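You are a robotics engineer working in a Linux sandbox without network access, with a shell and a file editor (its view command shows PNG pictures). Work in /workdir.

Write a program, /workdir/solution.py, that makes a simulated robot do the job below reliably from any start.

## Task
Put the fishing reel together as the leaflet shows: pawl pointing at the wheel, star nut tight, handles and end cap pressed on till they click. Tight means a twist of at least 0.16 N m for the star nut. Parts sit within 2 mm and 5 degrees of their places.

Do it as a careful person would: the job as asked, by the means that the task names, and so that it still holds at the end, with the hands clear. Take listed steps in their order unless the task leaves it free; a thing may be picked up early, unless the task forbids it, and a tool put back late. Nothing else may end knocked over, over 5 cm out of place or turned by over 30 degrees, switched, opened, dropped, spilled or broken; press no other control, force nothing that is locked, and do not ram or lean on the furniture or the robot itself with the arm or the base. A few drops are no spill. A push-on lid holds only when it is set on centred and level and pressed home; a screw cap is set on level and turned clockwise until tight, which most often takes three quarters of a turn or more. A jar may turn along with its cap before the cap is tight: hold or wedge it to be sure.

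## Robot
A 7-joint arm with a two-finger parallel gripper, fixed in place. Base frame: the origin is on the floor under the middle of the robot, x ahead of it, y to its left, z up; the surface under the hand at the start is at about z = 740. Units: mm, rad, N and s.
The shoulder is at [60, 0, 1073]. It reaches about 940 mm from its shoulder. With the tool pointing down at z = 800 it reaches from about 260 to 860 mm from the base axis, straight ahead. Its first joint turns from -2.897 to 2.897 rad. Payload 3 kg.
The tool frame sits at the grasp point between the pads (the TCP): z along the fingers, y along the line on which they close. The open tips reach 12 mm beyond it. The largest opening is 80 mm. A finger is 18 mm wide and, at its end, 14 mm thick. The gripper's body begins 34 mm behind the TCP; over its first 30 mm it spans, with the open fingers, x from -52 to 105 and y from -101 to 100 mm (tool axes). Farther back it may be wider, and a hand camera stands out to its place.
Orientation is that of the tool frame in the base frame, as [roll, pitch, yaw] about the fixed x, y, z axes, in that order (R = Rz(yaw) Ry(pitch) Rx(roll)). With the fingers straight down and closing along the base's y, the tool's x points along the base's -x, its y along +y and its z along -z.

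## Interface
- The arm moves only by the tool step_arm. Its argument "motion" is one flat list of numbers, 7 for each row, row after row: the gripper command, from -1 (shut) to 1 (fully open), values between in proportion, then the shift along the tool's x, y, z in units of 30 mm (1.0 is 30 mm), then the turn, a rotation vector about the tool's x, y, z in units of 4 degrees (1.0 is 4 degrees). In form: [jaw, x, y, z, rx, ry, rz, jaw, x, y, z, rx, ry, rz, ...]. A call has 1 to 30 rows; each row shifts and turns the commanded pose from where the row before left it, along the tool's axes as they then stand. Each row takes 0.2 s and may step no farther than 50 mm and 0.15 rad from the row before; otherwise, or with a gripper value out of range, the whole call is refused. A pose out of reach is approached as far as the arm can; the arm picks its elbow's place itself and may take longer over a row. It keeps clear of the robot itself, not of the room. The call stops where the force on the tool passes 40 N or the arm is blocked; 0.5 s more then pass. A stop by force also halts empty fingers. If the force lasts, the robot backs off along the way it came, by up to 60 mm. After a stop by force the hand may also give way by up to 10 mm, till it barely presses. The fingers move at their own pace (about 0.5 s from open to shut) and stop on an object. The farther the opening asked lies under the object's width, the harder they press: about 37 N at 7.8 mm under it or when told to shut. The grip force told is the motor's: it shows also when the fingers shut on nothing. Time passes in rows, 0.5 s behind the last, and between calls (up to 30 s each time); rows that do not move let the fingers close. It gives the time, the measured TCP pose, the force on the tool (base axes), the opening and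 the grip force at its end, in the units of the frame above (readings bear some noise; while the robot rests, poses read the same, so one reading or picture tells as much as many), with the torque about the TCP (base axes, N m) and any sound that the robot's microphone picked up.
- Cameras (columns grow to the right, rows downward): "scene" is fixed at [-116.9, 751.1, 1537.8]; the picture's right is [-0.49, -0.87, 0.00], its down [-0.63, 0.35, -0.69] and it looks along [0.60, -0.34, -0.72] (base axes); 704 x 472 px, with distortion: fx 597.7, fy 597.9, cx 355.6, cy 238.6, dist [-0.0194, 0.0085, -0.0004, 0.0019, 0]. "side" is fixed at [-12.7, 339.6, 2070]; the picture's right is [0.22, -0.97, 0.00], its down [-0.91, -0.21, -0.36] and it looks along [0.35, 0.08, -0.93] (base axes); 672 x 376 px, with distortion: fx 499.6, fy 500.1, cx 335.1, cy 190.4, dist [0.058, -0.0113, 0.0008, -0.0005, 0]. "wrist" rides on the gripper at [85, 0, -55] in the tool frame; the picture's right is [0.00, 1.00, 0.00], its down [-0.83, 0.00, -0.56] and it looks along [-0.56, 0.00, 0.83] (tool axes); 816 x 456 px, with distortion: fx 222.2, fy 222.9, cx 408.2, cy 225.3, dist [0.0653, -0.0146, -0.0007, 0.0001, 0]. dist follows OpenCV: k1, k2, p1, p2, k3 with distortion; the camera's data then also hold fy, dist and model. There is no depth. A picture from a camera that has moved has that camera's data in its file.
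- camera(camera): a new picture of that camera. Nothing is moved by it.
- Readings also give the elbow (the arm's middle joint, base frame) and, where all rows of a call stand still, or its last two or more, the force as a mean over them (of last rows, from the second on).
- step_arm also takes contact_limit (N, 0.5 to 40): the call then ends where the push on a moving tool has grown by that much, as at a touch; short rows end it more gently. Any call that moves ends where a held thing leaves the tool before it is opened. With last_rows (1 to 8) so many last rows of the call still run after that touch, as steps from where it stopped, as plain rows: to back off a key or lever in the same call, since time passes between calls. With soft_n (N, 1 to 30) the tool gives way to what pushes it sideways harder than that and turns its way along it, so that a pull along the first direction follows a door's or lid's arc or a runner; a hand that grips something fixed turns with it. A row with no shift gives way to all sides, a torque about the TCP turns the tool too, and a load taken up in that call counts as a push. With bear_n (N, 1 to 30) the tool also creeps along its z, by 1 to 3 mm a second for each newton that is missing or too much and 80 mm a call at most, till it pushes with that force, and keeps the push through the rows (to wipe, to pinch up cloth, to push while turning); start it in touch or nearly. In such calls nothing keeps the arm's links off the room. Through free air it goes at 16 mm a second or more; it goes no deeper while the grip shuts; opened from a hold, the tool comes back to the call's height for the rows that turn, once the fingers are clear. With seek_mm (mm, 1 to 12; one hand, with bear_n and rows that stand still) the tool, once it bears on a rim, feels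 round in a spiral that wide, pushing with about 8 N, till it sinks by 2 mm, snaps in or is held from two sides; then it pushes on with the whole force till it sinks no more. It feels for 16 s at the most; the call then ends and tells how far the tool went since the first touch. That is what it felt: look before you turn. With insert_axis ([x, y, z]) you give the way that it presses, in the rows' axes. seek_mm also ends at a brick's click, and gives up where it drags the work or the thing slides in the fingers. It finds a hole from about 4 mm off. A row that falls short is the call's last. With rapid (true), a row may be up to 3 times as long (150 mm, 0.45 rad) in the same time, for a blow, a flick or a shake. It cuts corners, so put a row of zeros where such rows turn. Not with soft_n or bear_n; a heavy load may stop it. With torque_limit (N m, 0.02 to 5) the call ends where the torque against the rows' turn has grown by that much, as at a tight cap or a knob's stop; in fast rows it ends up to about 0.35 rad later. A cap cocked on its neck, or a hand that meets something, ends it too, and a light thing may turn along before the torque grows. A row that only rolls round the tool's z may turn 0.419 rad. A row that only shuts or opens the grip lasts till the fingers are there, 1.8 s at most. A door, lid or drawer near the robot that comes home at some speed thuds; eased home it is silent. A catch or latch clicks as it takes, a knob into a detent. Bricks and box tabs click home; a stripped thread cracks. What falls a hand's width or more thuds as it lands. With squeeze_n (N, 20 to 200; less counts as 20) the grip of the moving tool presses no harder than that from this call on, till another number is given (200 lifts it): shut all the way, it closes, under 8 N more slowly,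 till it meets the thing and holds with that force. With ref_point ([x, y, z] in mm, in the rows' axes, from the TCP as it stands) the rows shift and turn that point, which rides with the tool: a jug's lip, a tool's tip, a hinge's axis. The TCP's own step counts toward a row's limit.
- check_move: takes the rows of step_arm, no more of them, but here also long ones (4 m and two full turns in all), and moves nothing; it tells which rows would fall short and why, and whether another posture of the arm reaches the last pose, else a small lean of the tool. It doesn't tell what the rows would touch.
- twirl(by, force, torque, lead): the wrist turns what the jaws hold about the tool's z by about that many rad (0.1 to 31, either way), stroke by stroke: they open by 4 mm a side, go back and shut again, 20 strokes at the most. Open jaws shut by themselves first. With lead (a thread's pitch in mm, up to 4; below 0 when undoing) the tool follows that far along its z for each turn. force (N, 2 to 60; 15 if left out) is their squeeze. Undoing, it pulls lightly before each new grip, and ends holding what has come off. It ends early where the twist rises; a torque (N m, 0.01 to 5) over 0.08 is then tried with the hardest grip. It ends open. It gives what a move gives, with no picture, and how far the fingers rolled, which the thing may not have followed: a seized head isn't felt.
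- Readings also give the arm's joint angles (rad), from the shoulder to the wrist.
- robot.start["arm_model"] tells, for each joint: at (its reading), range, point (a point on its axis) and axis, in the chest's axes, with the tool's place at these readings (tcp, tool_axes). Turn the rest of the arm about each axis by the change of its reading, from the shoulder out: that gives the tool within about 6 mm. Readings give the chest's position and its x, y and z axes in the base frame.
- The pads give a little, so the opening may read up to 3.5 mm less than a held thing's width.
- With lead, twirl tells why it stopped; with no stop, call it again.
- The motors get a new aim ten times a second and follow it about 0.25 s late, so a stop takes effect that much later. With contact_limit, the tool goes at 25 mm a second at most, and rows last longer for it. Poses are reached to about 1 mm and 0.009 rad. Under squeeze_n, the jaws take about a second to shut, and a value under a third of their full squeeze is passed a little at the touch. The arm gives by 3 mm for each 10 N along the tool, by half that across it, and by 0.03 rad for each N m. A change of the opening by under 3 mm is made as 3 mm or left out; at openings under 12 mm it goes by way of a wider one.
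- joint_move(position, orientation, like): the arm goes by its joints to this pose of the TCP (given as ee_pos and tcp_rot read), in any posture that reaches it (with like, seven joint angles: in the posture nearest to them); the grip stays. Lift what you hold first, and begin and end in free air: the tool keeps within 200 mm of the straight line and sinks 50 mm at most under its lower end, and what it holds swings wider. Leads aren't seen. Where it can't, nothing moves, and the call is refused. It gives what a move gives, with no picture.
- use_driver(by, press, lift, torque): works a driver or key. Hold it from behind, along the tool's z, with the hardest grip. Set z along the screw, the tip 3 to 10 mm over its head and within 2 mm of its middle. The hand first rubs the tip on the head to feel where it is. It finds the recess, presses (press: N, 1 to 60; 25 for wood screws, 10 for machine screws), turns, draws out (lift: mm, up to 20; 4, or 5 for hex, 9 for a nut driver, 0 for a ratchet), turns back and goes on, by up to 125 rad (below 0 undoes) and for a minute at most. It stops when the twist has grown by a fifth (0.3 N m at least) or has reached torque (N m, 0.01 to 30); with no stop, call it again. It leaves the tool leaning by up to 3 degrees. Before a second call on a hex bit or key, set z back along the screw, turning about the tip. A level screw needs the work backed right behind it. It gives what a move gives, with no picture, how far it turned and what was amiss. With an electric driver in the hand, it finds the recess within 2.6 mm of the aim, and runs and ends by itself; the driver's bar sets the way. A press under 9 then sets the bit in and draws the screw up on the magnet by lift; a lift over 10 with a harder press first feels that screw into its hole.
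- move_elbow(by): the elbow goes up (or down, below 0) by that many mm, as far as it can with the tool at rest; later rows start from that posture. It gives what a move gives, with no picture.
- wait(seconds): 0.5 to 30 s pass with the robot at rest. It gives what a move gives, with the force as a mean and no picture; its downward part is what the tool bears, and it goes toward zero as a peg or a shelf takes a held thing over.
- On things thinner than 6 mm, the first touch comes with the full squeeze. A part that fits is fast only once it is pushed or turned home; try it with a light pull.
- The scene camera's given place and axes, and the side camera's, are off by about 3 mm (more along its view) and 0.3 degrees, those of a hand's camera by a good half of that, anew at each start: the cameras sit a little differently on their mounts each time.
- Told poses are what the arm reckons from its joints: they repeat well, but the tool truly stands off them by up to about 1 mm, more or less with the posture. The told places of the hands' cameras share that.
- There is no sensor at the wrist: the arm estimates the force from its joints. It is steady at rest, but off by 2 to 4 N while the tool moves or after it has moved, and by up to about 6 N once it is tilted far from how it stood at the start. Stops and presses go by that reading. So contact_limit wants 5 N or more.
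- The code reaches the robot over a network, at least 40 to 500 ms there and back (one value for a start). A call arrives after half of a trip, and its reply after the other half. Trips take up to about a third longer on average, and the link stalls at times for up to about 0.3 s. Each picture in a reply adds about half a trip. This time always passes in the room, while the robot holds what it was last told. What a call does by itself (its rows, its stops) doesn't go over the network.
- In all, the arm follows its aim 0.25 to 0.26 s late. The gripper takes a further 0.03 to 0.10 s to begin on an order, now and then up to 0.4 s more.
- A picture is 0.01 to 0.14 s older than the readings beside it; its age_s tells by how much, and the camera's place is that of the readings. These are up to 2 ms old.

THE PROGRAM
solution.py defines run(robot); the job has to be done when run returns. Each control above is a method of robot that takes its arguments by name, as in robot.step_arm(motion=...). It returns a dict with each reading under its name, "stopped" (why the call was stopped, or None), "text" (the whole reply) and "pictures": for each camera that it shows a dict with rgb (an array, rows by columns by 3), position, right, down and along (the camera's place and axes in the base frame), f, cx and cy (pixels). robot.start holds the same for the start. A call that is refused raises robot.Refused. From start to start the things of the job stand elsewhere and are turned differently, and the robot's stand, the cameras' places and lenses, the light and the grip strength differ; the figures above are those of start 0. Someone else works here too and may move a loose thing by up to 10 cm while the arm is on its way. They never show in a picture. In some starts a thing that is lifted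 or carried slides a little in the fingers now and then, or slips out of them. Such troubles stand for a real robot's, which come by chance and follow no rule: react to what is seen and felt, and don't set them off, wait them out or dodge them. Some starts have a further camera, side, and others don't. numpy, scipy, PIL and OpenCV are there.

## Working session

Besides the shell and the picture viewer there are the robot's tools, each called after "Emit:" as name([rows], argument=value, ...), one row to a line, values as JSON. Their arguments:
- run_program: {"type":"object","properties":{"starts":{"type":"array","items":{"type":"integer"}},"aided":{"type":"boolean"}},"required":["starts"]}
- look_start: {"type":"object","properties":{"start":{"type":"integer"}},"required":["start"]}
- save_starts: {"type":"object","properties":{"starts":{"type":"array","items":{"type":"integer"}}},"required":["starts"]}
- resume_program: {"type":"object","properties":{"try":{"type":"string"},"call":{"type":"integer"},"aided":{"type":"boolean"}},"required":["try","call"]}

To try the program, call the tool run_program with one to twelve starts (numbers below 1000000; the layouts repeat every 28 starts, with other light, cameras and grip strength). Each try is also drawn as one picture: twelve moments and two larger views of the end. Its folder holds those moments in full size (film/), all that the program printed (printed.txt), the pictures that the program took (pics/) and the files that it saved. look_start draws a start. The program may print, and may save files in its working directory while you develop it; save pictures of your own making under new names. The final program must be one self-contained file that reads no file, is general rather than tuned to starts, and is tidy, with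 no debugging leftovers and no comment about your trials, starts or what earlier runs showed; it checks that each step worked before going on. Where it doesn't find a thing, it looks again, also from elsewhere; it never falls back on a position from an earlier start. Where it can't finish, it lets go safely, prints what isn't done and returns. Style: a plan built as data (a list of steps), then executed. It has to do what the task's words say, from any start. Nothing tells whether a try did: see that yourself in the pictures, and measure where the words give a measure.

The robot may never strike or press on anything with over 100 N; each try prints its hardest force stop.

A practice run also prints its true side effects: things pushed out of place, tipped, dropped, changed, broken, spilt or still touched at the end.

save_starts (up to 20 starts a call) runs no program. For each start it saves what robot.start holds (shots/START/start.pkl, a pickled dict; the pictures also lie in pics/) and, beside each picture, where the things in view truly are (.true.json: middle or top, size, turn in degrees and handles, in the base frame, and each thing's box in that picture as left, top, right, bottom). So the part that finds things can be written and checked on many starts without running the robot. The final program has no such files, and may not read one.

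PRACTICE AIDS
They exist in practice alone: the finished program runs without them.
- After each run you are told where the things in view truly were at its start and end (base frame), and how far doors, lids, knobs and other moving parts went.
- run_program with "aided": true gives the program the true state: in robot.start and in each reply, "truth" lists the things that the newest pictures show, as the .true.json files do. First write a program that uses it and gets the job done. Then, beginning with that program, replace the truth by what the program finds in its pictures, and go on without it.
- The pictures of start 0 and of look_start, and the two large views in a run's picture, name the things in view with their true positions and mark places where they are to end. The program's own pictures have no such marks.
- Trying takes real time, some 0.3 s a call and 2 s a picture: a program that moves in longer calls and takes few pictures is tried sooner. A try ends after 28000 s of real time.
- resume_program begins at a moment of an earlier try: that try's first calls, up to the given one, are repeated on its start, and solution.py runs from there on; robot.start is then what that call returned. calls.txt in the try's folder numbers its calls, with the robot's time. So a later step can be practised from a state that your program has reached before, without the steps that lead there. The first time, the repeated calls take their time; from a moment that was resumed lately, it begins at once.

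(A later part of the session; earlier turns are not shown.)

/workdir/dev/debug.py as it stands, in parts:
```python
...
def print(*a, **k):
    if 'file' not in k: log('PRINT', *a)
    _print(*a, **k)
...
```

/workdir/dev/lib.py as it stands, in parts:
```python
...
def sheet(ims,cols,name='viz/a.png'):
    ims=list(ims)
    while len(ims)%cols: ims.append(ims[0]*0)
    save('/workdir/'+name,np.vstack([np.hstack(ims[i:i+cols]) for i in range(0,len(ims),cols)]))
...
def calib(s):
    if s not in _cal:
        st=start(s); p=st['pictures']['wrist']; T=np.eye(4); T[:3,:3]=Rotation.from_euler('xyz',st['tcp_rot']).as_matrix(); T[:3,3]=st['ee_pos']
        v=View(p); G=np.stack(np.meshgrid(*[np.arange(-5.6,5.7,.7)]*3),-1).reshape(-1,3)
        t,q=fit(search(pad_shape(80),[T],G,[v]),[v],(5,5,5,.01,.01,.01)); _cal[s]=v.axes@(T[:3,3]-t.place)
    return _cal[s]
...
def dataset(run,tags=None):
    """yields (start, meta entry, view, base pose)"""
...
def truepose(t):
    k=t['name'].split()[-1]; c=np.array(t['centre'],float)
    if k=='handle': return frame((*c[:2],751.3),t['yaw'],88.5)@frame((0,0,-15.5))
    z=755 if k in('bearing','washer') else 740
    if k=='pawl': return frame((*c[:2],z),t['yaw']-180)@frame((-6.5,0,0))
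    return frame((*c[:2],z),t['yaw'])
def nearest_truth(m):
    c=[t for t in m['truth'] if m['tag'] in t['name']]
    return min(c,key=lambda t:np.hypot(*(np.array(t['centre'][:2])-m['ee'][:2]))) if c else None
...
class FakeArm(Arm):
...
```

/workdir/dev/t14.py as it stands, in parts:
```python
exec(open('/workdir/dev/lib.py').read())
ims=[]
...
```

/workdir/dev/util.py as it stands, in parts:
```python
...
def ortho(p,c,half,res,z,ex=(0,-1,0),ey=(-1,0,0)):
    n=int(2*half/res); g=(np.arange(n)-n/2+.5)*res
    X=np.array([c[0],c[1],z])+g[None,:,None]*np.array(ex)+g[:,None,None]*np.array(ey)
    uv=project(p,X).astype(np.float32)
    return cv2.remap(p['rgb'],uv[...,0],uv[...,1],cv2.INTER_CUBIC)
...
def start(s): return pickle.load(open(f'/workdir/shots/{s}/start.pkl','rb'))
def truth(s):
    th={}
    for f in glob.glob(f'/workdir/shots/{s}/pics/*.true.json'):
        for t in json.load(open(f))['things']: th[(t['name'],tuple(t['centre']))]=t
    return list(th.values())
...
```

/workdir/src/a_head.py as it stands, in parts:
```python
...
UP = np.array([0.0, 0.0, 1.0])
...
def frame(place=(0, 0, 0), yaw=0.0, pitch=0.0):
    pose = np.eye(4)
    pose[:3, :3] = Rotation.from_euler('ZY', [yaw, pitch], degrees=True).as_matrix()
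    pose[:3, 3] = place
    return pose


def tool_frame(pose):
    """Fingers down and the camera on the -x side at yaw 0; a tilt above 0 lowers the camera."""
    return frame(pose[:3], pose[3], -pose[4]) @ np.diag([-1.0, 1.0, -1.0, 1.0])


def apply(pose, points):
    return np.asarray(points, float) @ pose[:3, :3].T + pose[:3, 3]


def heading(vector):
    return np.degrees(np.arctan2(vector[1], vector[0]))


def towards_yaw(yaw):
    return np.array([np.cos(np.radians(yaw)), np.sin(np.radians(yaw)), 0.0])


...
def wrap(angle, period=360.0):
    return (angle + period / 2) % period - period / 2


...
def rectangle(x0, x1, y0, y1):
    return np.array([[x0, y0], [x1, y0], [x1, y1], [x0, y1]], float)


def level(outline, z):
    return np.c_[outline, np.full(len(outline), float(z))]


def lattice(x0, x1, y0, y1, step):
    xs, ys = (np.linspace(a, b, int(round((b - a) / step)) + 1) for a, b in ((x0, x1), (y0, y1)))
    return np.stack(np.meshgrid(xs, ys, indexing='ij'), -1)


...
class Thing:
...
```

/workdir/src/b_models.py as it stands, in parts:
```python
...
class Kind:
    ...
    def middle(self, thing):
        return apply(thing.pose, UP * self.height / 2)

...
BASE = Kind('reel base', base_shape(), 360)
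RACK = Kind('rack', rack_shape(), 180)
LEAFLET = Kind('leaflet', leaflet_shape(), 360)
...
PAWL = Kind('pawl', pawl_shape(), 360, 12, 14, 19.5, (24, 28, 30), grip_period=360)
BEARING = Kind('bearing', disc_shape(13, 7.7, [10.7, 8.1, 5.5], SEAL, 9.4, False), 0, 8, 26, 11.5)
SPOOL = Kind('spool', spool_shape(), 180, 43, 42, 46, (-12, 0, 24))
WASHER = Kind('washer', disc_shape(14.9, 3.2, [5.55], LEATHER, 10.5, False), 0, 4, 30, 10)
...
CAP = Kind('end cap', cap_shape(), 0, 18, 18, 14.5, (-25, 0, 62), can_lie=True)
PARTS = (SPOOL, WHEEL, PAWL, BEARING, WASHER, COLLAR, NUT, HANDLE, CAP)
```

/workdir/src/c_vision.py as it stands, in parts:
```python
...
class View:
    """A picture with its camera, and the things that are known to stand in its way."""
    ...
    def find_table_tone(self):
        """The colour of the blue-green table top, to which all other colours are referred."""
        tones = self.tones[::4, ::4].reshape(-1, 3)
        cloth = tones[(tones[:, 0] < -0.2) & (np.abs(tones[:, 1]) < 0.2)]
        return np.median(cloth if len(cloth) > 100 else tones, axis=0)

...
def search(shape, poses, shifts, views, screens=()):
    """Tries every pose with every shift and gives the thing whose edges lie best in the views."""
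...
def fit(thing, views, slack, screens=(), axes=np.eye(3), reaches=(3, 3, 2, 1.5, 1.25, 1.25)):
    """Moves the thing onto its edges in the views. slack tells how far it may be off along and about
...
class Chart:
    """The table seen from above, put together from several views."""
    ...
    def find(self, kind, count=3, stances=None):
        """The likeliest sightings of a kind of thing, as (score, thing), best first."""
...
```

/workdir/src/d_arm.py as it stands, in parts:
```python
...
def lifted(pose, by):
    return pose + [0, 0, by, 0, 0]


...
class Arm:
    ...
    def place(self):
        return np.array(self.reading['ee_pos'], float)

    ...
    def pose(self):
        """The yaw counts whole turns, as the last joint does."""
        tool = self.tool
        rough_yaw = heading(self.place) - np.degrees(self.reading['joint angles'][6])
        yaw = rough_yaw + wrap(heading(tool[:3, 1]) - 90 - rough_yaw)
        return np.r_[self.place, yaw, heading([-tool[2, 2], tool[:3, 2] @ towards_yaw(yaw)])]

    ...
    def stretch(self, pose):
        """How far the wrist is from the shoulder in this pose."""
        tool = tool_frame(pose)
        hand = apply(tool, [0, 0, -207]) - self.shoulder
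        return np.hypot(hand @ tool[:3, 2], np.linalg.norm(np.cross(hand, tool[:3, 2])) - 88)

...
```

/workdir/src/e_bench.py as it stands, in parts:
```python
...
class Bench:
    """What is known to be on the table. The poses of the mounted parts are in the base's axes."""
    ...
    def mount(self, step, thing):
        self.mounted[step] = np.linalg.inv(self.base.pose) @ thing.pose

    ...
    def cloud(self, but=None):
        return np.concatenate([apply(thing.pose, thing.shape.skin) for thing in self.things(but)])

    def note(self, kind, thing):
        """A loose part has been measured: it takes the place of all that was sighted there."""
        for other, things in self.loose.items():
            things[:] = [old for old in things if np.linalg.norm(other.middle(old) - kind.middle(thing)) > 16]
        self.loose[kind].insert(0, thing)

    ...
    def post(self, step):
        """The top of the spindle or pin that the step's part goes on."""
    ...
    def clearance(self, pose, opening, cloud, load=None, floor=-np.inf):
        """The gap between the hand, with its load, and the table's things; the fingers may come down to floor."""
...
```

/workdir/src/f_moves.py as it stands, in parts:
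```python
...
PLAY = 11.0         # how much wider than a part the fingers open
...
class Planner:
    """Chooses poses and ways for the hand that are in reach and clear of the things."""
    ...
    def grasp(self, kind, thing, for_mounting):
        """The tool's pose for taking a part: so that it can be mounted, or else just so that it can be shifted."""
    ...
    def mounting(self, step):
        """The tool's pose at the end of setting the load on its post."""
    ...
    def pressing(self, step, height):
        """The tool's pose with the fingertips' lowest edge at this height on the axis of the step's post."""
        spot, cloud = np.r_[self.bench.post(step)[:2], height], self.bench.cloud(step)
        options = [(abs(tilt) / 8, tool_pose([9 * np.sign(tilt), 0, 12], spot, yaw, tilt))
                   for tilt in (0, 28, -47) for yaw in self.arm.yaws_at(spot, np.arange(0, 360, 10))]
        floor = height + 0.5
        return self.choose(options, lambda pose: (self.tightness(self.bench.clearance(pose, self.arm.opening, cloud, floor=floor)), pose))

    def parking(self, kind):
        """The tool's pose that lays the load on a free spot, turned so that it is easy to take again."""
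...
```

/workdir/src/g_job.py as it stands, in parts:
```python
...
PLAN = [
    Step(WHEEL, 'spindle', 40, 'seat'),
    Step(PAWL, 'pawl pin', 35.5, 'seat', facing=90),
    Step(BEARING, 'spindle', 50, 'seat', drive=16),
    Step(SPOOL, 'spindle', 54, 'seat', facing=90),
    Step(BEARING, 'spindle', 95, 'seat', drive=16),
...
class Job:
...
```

View /workdir/viz/a.png

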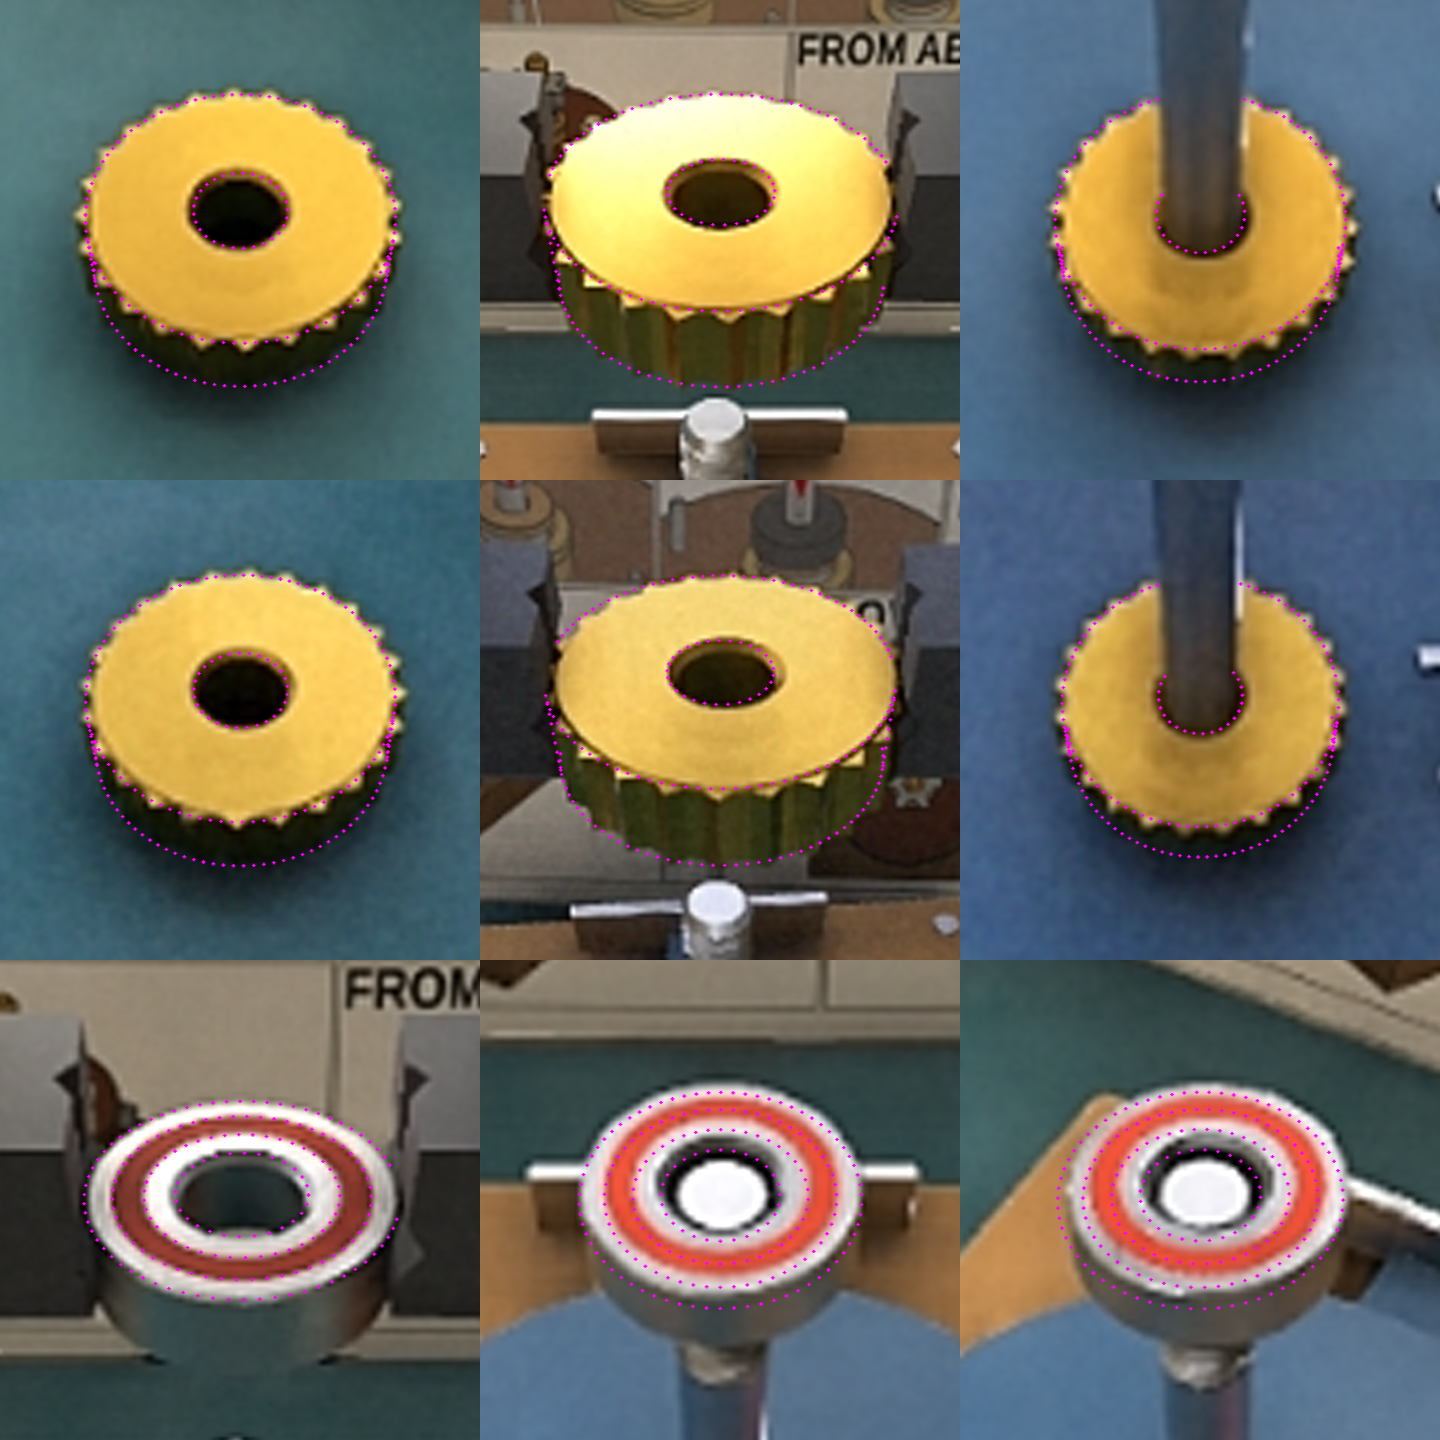

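```bash
cd /workdir && cat > dev/t15.py <<'E'
# station and leaflet poses of every layout, from the saved start pictures
exec(open('/workdir/dev/lib.py').read())
out={}
for s in range(28):
    st=start(s); T=truth(s)
    b=[t for t in T if 'bearing' in t['name'] and t['tilt']<2]; sy=round((b[0]['yaw']+90)/45)*45
    v=View(st['pictures']['scene']); v.table_tone=v.find_table_tone()
    w=np.array(b[0]['centre'],float); mid=w-220*towards_yaw(sy+90)
    ch=Chart([v],mid,500,740); B=ch.find(BASE,1,[[frame(yaw=sy)]])[0][1]
    R=frame(yaw=sy); pos=apply(R,(apply(np.linalg.inv(R),B.place)/10).round()*10); B=frame((*pos[:2],740),sy)
    cands=[B@frame((x,0,0),y) for x in np.arange(110,200,3) for y in np.arange(-9,10,1.5)]
    best=None
    for y0 in (-100,-50,0,50,100):
        L=search(LEAFLET.shape,[c@frame((0,y0,0)) for c in cands[::1]],np.outer(np.arange(-25,26,2),B[:3,1]),[v]); L,q=fit(L,[v],(3,3,0,0,0,1))
        if best is None or q>best[0]: best=(q,L)
    q,L=best; out[s]=(B,L.pose); loc=apply(np.linalg.inv(B),L.place)
    print(s,pos[:2].round(),sy,'leaf',loc[:2].round(),round(wrap(L.yaw-sy),1),round(q,2),len(T),flush=True)
pickle.dump(out,open('dev/layouts.pkl','wb'))
E
timeout 570 python3 dev/t15.py
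```

```text
0 [516. 544.] 45 leaf [130.  16.] -3.7 0.47 11
1 [660. 220.] 0 leaf [200.  23.] -0.2 0.49 11
2 [587. 474.] 45 leaf [ 141. -110.] -0.3 0.45 11
3 [700. -40.] 0 leaf [162.  25.] -0.6 0.41 11
4 [509. 537.] 45 leaf [196.  -8.] -0.5 0.44 11
5 [750. 120.] 0 leaf [154. -94.] 2.1 0.58 11
6 [587. 474.] 45 leaf [138. -74.] -3.5 0.37 11
7 [650. 120.] 0 leaf [127.  94.] 7.3 0.59 11
8 [580. 481.] 45 leaf [154.  -2.] -0.3 0.45 11
9 [700.  30.] 0 leaf [149. -34.] -0.1 0.45 11
10 [481. 580.] 45 leaf [114.  44.] 0.1 0.44 11
11 [650.  20.] 0 leaf [123. 103.] -3.5 0.55 11
12 [710.  20.] 0 leaf [157.  11.] -3.6 0.45 11
13 [650. -30.] 0 leaf [189.  43.] 0.3 0.34 11
14 [700.  60.] 0 leaf [113. -99.] -7.8 0.45 11
15 [700. -80.] 0 leaf [146. 113.] -3.8 0.45 11
16 [587. 474.] 45 leaf [134.  45.] -7.2 0.5 11
17 [650.  20.] 0 leaf [158.  70.] 0.2 0.5 11
18 [650. -30.] 0 leaf [180.  58.] -6.2 0.41 11
19 [552. 509.] 45 leaf [167. -89.] 0.5 0.58 11
20 [552. 523.] 45 leaf [154. -50.] -0.6 0.4 11
21 [481. 580.] 45 leaf [174.  94.] 2.4 0.48 11
22 [650. -30.] 0 leaf [ 212. -107.] 9.9 0.4 11
23 [700. -80.] 0 leaf [142. -75.] 0.7 0.45 11
24 [ 431. -488.] -45 leaf [160.   0.] -0.5 0.44 11
25 [650. -20.] 0 leaf [177. -27.] 0.1 0.44 11
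26 [587. 474.] 45 leaf [124.  40.] -6.4 0.41 11
27 [710. -30.] 0 leaf [162.  19.] -0.3 0.54 11
```

```bash
cd /workdir && python3 - <<'E'
p='/workdir/src/b_models.py'; s=open(p).read()
s=s.replace("0, 8, 26, 11.5)","0, 8, 26, 14)")
open(p,'w').write(s)
E
cat > dev/t16.py <<'E'
# offline: does a grasp, a mounting and a pressing pose exist for every part in every layout?
exec(open('/workdir/dev/lib.py').read())
L=pickle.load(open('dev/layouts.pkl','rb')); K={k.name.split()[-1]:k for k in PARTS}
def put(j,pose):
    T=tool_frame(pose); j.arm.reading=dict(ee_pos=pose[:3],tcp_rot=Rotation.from_matrix(T[:3,:3]).as_euler('xyz'),gripper_width=30); j.arm.reading['joint angles']=[0]*6+[np.radians(heading(pose)-pose[3])]
def world(s):
    B,Lf=L[s]; T=truth(s); sy=heading(B[:,0]); R=frame(yaw=sy)
    loc=np.array([apply(np.linalg.inv(R),t['centre']) for t in T if t['name'].split()[-1] in('bearing','washer')])
    pos=(np.r_[np.median(loc[:,0]),loc[:,1].mean(),0]-[40,220,0])/10; B=frame(apply(R,pos.round()*10)+740*UP,sy)
    j=Job.__new__(Job); j.arm=FakeArm(dict(reading={},opening=80,load=None)); b=j.bench=Bench(); j.planner=Planner(j.arm,b)
    b.base=Thing(BASE.shape,B); b.rack=Thing(RACK.shape,B@frame((40,220,0))); b.leaflet=Thing(LEAFLET.shape,Lf)
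    b.table_outline=apply(B,level(rectangle(-330,300,-400,400),0))[:,:2].astype(np.float32)
    for t in T:
        k=K[t['name'].split()[-1]]; P=truepose(t)
        if k in (BEARING,WASHER) and t['tilt']>5:
            l=apply(np.linalg.inv(b.rack.pose),t['centre']); r=50*round(l[1]/50); side=np.sign(l[1]-r)
            pl=b.rack.pose@frame((l[0],r+3.5*side,15),90*side,t['tilt']); c=apply(np.linalg.inv(pl),t['centre']); P=pl@frame((c[0],c[1],0))
        b.loose[k].append(Thing(k.shape,P))
    put(j,np.r_[470*towards_yaw(heading(B[:,3]))+1030*UP,heading(B[:,3]),0]); return j
def hold(j,k,th,g):
    put(j,g); j.arm.load=Thing(k.shape,np.linalg.inv(j.arm.tool)@th.pose); j.bench.loose[k].remove(th); put(j,lifted(g,20))
for s in eval(sys.argv[1]):
    t0=time.time(); j=world(s); b=j.bench; out=[]
    for step in PLAN:
        k=step.part; th=b.loose[k][0]; j.arm.opening=k.width+PLAY; o=k.name.split()[-1][:3]
        g=j.planner.grasp(k,th,True)
        if g is None:
            g=j.planner.grasp(k,th,False); o+=' RESTAGE'
            if g is not None:
                hold(j,k,th,g); p=j.planner.parking(k); put(j,p); th=j.arm.held; b.note(k,th); j.arm.load=None; put(j,lifted(p,30)); g=j.planner.grasp(k,th,True)
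        if g is None:
            out.append(o+f' FAIL {apply(np.linalg.inv(b.base.pose),th.place)[:2].round()}'); b.loose[k].remove(th)
        else:
            gap=b.clearance(g,k.width+PLAY,b.cloud(th),floor=k.middle(th)[2]+2)
            hold(j,k,th,g); m=j.planner.mounting(step)
            if m is None: o+=' NOMOUNT'
            else: put(j,lifted(m,40))
            if 'R' in o or 'NO' in o or gap<6 or j.arm.stretch(g)>680: out.append(o+f' t{g[4]:.0f} g{gap:.0f} s{j.arm.stretch(g):.0f}')
            if s==27: print(step,g,m)
        j.arm.load=None; b.mounted[step]=np.eye(4); post=b.post(step) if step.post!='x' else 0
        b.mount(step,Thing(k.shape,frame((*post[:2],740+step.seat),b.base.yaw+(step.facing or 0))))
        if s in (27,5,10,24) or k is BEARING:
            j.arm.opening=15 if step.post=='spindle' and k is not CAP else 0
            p=j.planner.pressing(step,740+step.seat+k.height)
            if p is None: out.append('NOPRESS '+o)
            if s==27: print('    press',p)
    print(s,'|'.join(out),f'({time.time()-t0:.0f}s)',flush=True)
E
python3 dev/t16.py "range(0,28,2)" > /tmp/a.txt 2>&1 & python3 dev/t16.py "range(1,28,2)" > /tmp/b.txt 2>&1; wait; cat /tmp/a.txt /tmp/b.txt
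```

```text
0 bea NOMOUNT t8 g12 s677 (3s)
2 paw RESTAGE t28 g9 s504|bea NOMOUNT t12 g13 s657|was t2 g40 s696 (3s)
4 bea NOMOUNT t8 g12 s677|nut t24 g20 s687 (3s)
6 bea NOMOUNT t8 g12 s654|was t23 g13 s688|han RESTAGE t-35 g17 s448 (3s)
8 bea NOMOUNT t8 g12 s654|han t-26 g2 s640 (3s)
10 paw RESTAGE t28 g18 s495|bea t28 g22 s684|bea NOMOUNT t8 g11 s692 (4s)
12 bea NOMOUNT t0 g13 s626|was t-23 g27 s689|col RESTAGE FAIL [124.  77.] (4s)
14 bea NOMOUNT t0 g26 s640 (5s)
16 paw RESTAGE FAIL [-111.   51.]|bea t-30 g13 s682|bea NOMOUNT t8 g12 s654 (3s)
18 bea NOMOUNT t0 g13 s566 (4s)
20 bea NOMOUNT t8 g12 s665|col t20 g11 s692 (3s)
22 bea NOMOUNT t28 g16 s601|han RESTAGE t-35 g17 s367 (3s)
24 bea NOMOUNT t0 g12 s575 (4s)
Traceback (most recent call last):
  File "/workdir/dev/t16.py", line 30, in <module>
    hold(j,k,th,g); p=j.planner.parking(k); put(j,p); th=j.arm.held; b.note(k,th); j.arm.load=None; put(j,lifted(p,30)); g=j.planner.grasp(k,th,True)
                                            ~~~^^^^^
  File "/workdir/dev/t16.py", line 5, in put
    T=tool_frame(pose); j.arm.reading=dict(ee_pos=pose[:3],tcp_rot=Rotation.from_matrix(T[:3,:3]).as_euler('xyz'),gripper_width=30); j.arm.reading['joint angles']=[0]*6+[np.radians(heading(pose)-pose[3])]
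  File "<string>", line 35, in tool_frame
TypeError: 'NoneType' object is not subscriptable
1 bea NOMOUNT t4 g13 s647 (3s)
3 paw RESTAGE t28 g12 s384|bea NOMOUNT t0 g21 s614|han RESTAGE t-35 g17 s471 (4s)
5 bea NOMOUNT t8 g12 s679|han RESTAGE t-35 g17 s393 (4s)
7 bea NOMOUNT t0 g13 s613 (4s)
9 bea NOMOUNT t0 g26 s626 (4s)
11 bea NOMOUNT t0 g15 s578 (5s)
13 bea NOMOUNT t0 g13 s566 (4s)
15 spo RESTAGE t0 g40 s502|bea NOMOUNT t0 g13 s606|han t-26 g26 s695 (4s)
17 bea NOMOUNT t0 g11 s578|han RESTAGE t-32 g12 s528|han RESTAGE t-35 g17 s523 (5s)
19 paw RESTAGE t26 g11 s458|bea NOMOUNT t8 g12 s665 (4s)
21 bea t28 g22 s684|bea NOMOUNT t8 g11 s692 (3s)
23 whe RESTAGE FAIL [ 92. 106.]|bea NOMOUNT t0 g26 s606 (5s)
25 paw RESTAGE t26 g2 s335|bea NOMOUNT t0 g13 s566|han RESTAGE t-35 g17 s400 (4s)
click wheel on the spindle [645.  200.  753.2  18.    0. ] [700. -30. 849.   0.   0.]
    press [700.9  -32.48 804.77 -70.   -47.  ]
pawl on the pawl pin [503.67  74.07 759.5  -69.    26.  ] [700.  -71.7 795.   90.   26. ]
    press [700.   -69.39 802.32  90.    28.  ]
bearing on the spindle [740. 240. 769.  30.   0.] [700. -30. 849.   0.  -0.]
    press [700.9  -32.48 812.77 -70.   -47.  ]
spool on the spindle [ 747. -220.  786.  -17.   -0.] [700. -30. 849.  15.  -0.]
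    press [700. -30. 849.   0.   0.]
bearing on the spindle [740. 140. 769.  30.   0.] None
    press [700. -30. 855.   0.   0.]
washer on the spindle [740. 190. 765.  15.   0.] [700. -30. 853.   0.  -0.]
    press [700. -30. 859.   0.   0.]
collar on the spindle [437.  178.  753.2  23.    0. ] [700.  -30.  860.2  10.    0. ]
    press [700. -30. 868.   0.   0.]
star nut on the spindle [646.  119.  753.2 -60.    0. ] [700.  -30.  869.2 -10.    0. ]
    press [700. -30. 881. -10.   0.]
handle on the right pin [ 567.84 -230.55  756.73   12.    -33.5 ] [696.63 -88.21 846.64  50.    55.  ]
    press [700.  -84.2 867.    0.    0. ]
handle on the left pin [ 474.98 -250.04  756.77   62.24  -35.  ] [696.27  27.33 846.5  -40.    55.  ]
    press [700.   24.2 867.    0.    0. ]
end cap on the spindle [574.  -88.  754.5  23.    0. ] [700.  -30.  885.5   0.    0. ]
    press [700. -30. 901.   0.   0.]
27 bea NOMOUNT t0 g13 s614|han RESTAGE t-35 g17 s426 (4s)
```

```bash
cd /workdir && cat > dev/t17.py <<'E'
exec(open('/workdir/dev/t16.py').read().split("for s in eval")[0])
ims=[]
for s in eval(sys.argv[1]):
    j=world(s); b=j.bench; st=start(s); p=st['pictures'].get('side') or st['pictures']['scene']
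    B=b.base.pose; im=ortho(st['pictures']['scene'],apply(B,(20,30,0)),250,1.0,745,-B[:3,1],-B[:3,0]); cv2.putText(im,str(s),(5,30),0,1,(255,255,0),2); ims.append(im)
sheet(ims,3)
E
python3 dev/t17.py "[12,23,16,8,25,26]"
```

```text
(no output)
```

View /workdir/viz/a.png

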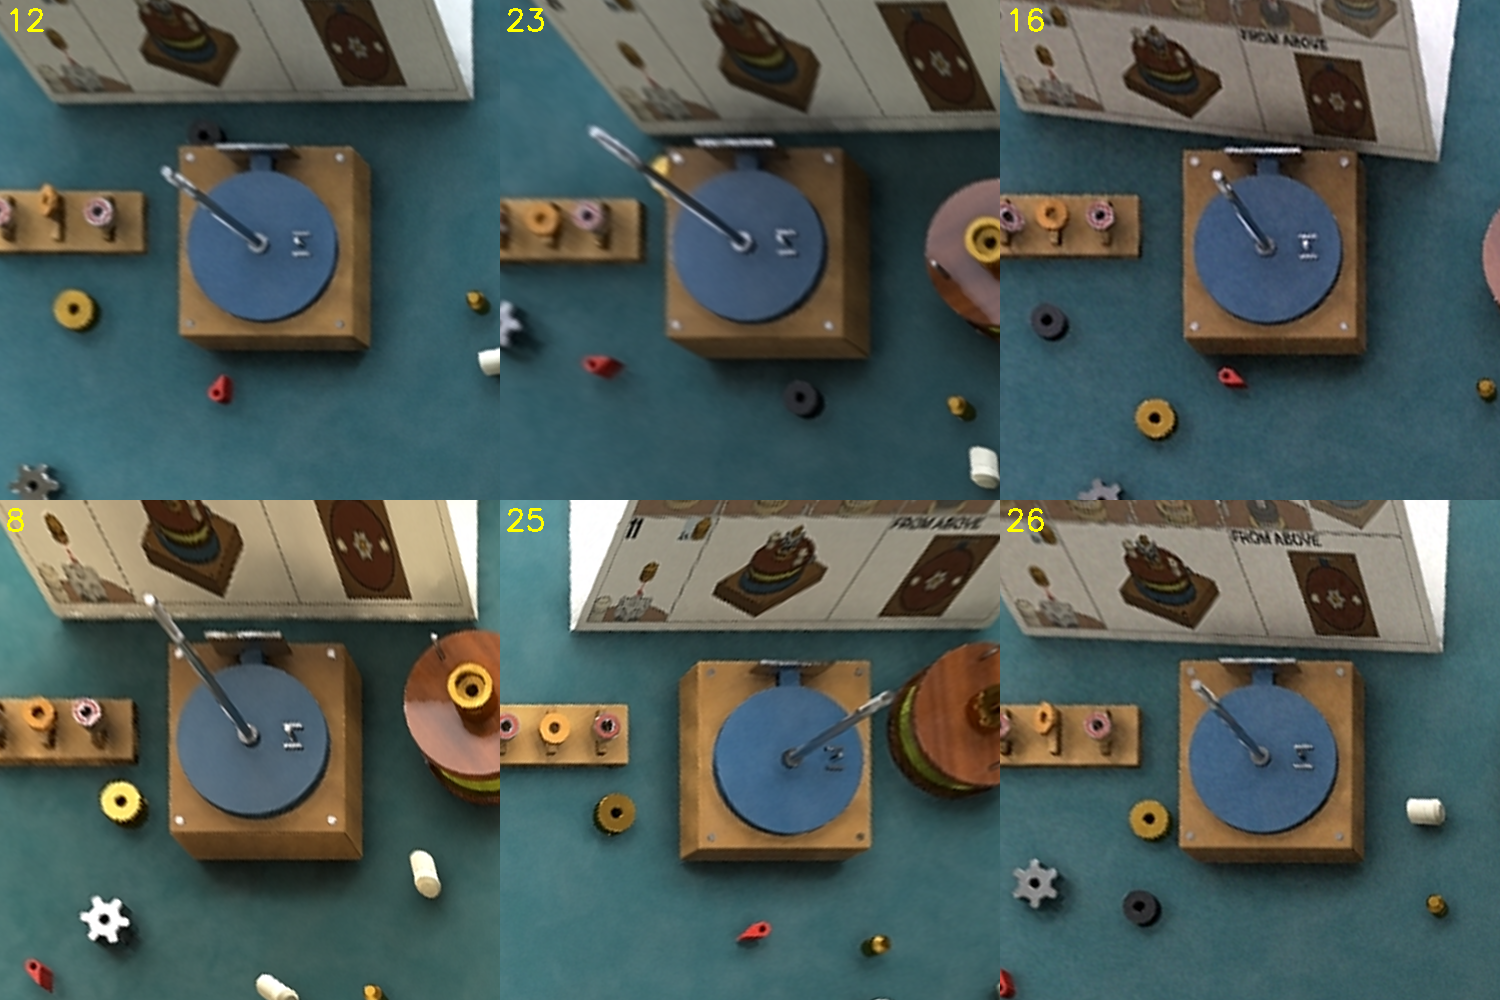

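```bash
cd /workdir && cat > dev/t18.py <<'E'
exec(open('/workdir/dev/lib.py').read())
K={k.name.split()[-1]:k for k in PARTS}
if len(sys.argv)>1: exec(sys.argv[1])
acc={k:[] for k in K}; per={}
for s,m,v,B in dataset('018',list(K)):
    t=nearest_truth(m)
    if t is None or (t['tilt']>3 and m['tag']!='handle'): continue
    k=K[m['tag']]; P=truepose(t); th=search(k.shape,[P],level(lattice(-3,3,-3,3,.5).reshape(-1,2),0),[v]); th,q=fit(th,[v],(2,2,0,0,0,2))
    d=th.place-P[:3,3]; yaw=heading(m['T'][:3,1])-90; e=np.array([d@towards_yaw(yaw),d@towards_yaw(yaw+90),q])
    fr,q2=fit(th,[v],(3,3,3,0,0,2))
    acc[m['tag']].append((s,*e,fr.place[2]-P[2,3]))
allv=np.array([r for k in K for r in acc[k]])
for k in K:
    a=np.array(acc[k]); print(k,len(a),'along/across/support/freez',a[:,1:].mean(0),a[:,1:].std(0))
for s in np.unique(allv[:,0]): print(s,allv[allv[:,0]==s,1:].mean(0),calib(int(s)))
E
python3 dev/t18.py
```

```text
spool 12 along/across/support/freez [-0.2  -0.2   0.72 -0.08] [0.59 0.84 0.15 0.69]
wheel 13 along/across/support/freez [-0.29  0.01  0.65  0.43] [1.09 0.65 0.06 0.85]
pawl 13 along/across/support/freez [ 0.19 -0.4   0.84 -0.09] [1.   0.52 0.05 0.96]
bearing 26 along/across/support/freez [ 0.03 -0.45  0.87  0.04] [1.08 0.69 0.07 0.8 ]
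washer 6 along/across/support/freez [-0.21  0.13  0.86 -0.23] [1.06 0.54 0.05 0.82]
collar 13 along/across/support/freez [ 0.08 -0.47  0.79  0.06] [1.16 0.68 0.04 0.67]
nut 16 along/across/support/freez [-0.2  -0.24  0.89  0.1 ] [1.01 0.57 0.1  0.88]
handle 31 along/across/support/freez [-0.82  0.36  0.41 -0.23] [1.14 1.36 0.07 1.93]
cap 15 along/across/support/freez [-0.49 -0.03  0.79  0.01] [0.89 0.95 0.04 0.83]
2.0 [-0.2  -0.33  0.73 -0.07] [ 0.8  -0.61 -3.22]
3.0 [ 0.65 -0.72  0.74  0.57] [-2.05 -0.34 -2.92]
5.0 [-0.65 -0.35  0.71  0.12] [-0.68 -1.18  1.28]
9.0 [-0.87  0.2   0.72 -0.26] [ 1.88  3.29 -0.1 ]
12.0 [-0.85  0.71  0.7   0.1 ] [-0.46 -1.34  1.78]
16.0 [-1.28  0.23  0.69 -1.02] [-1.54 -1.44 -1.48]
22.0 [ 0.89 -0.84  0.73  0.77] [ 0.52 -2.31 -1.91]
24.0 [ 0.37 -0.06  0.76 -0.01] [ 1.29 -1.46 -0.76]
```

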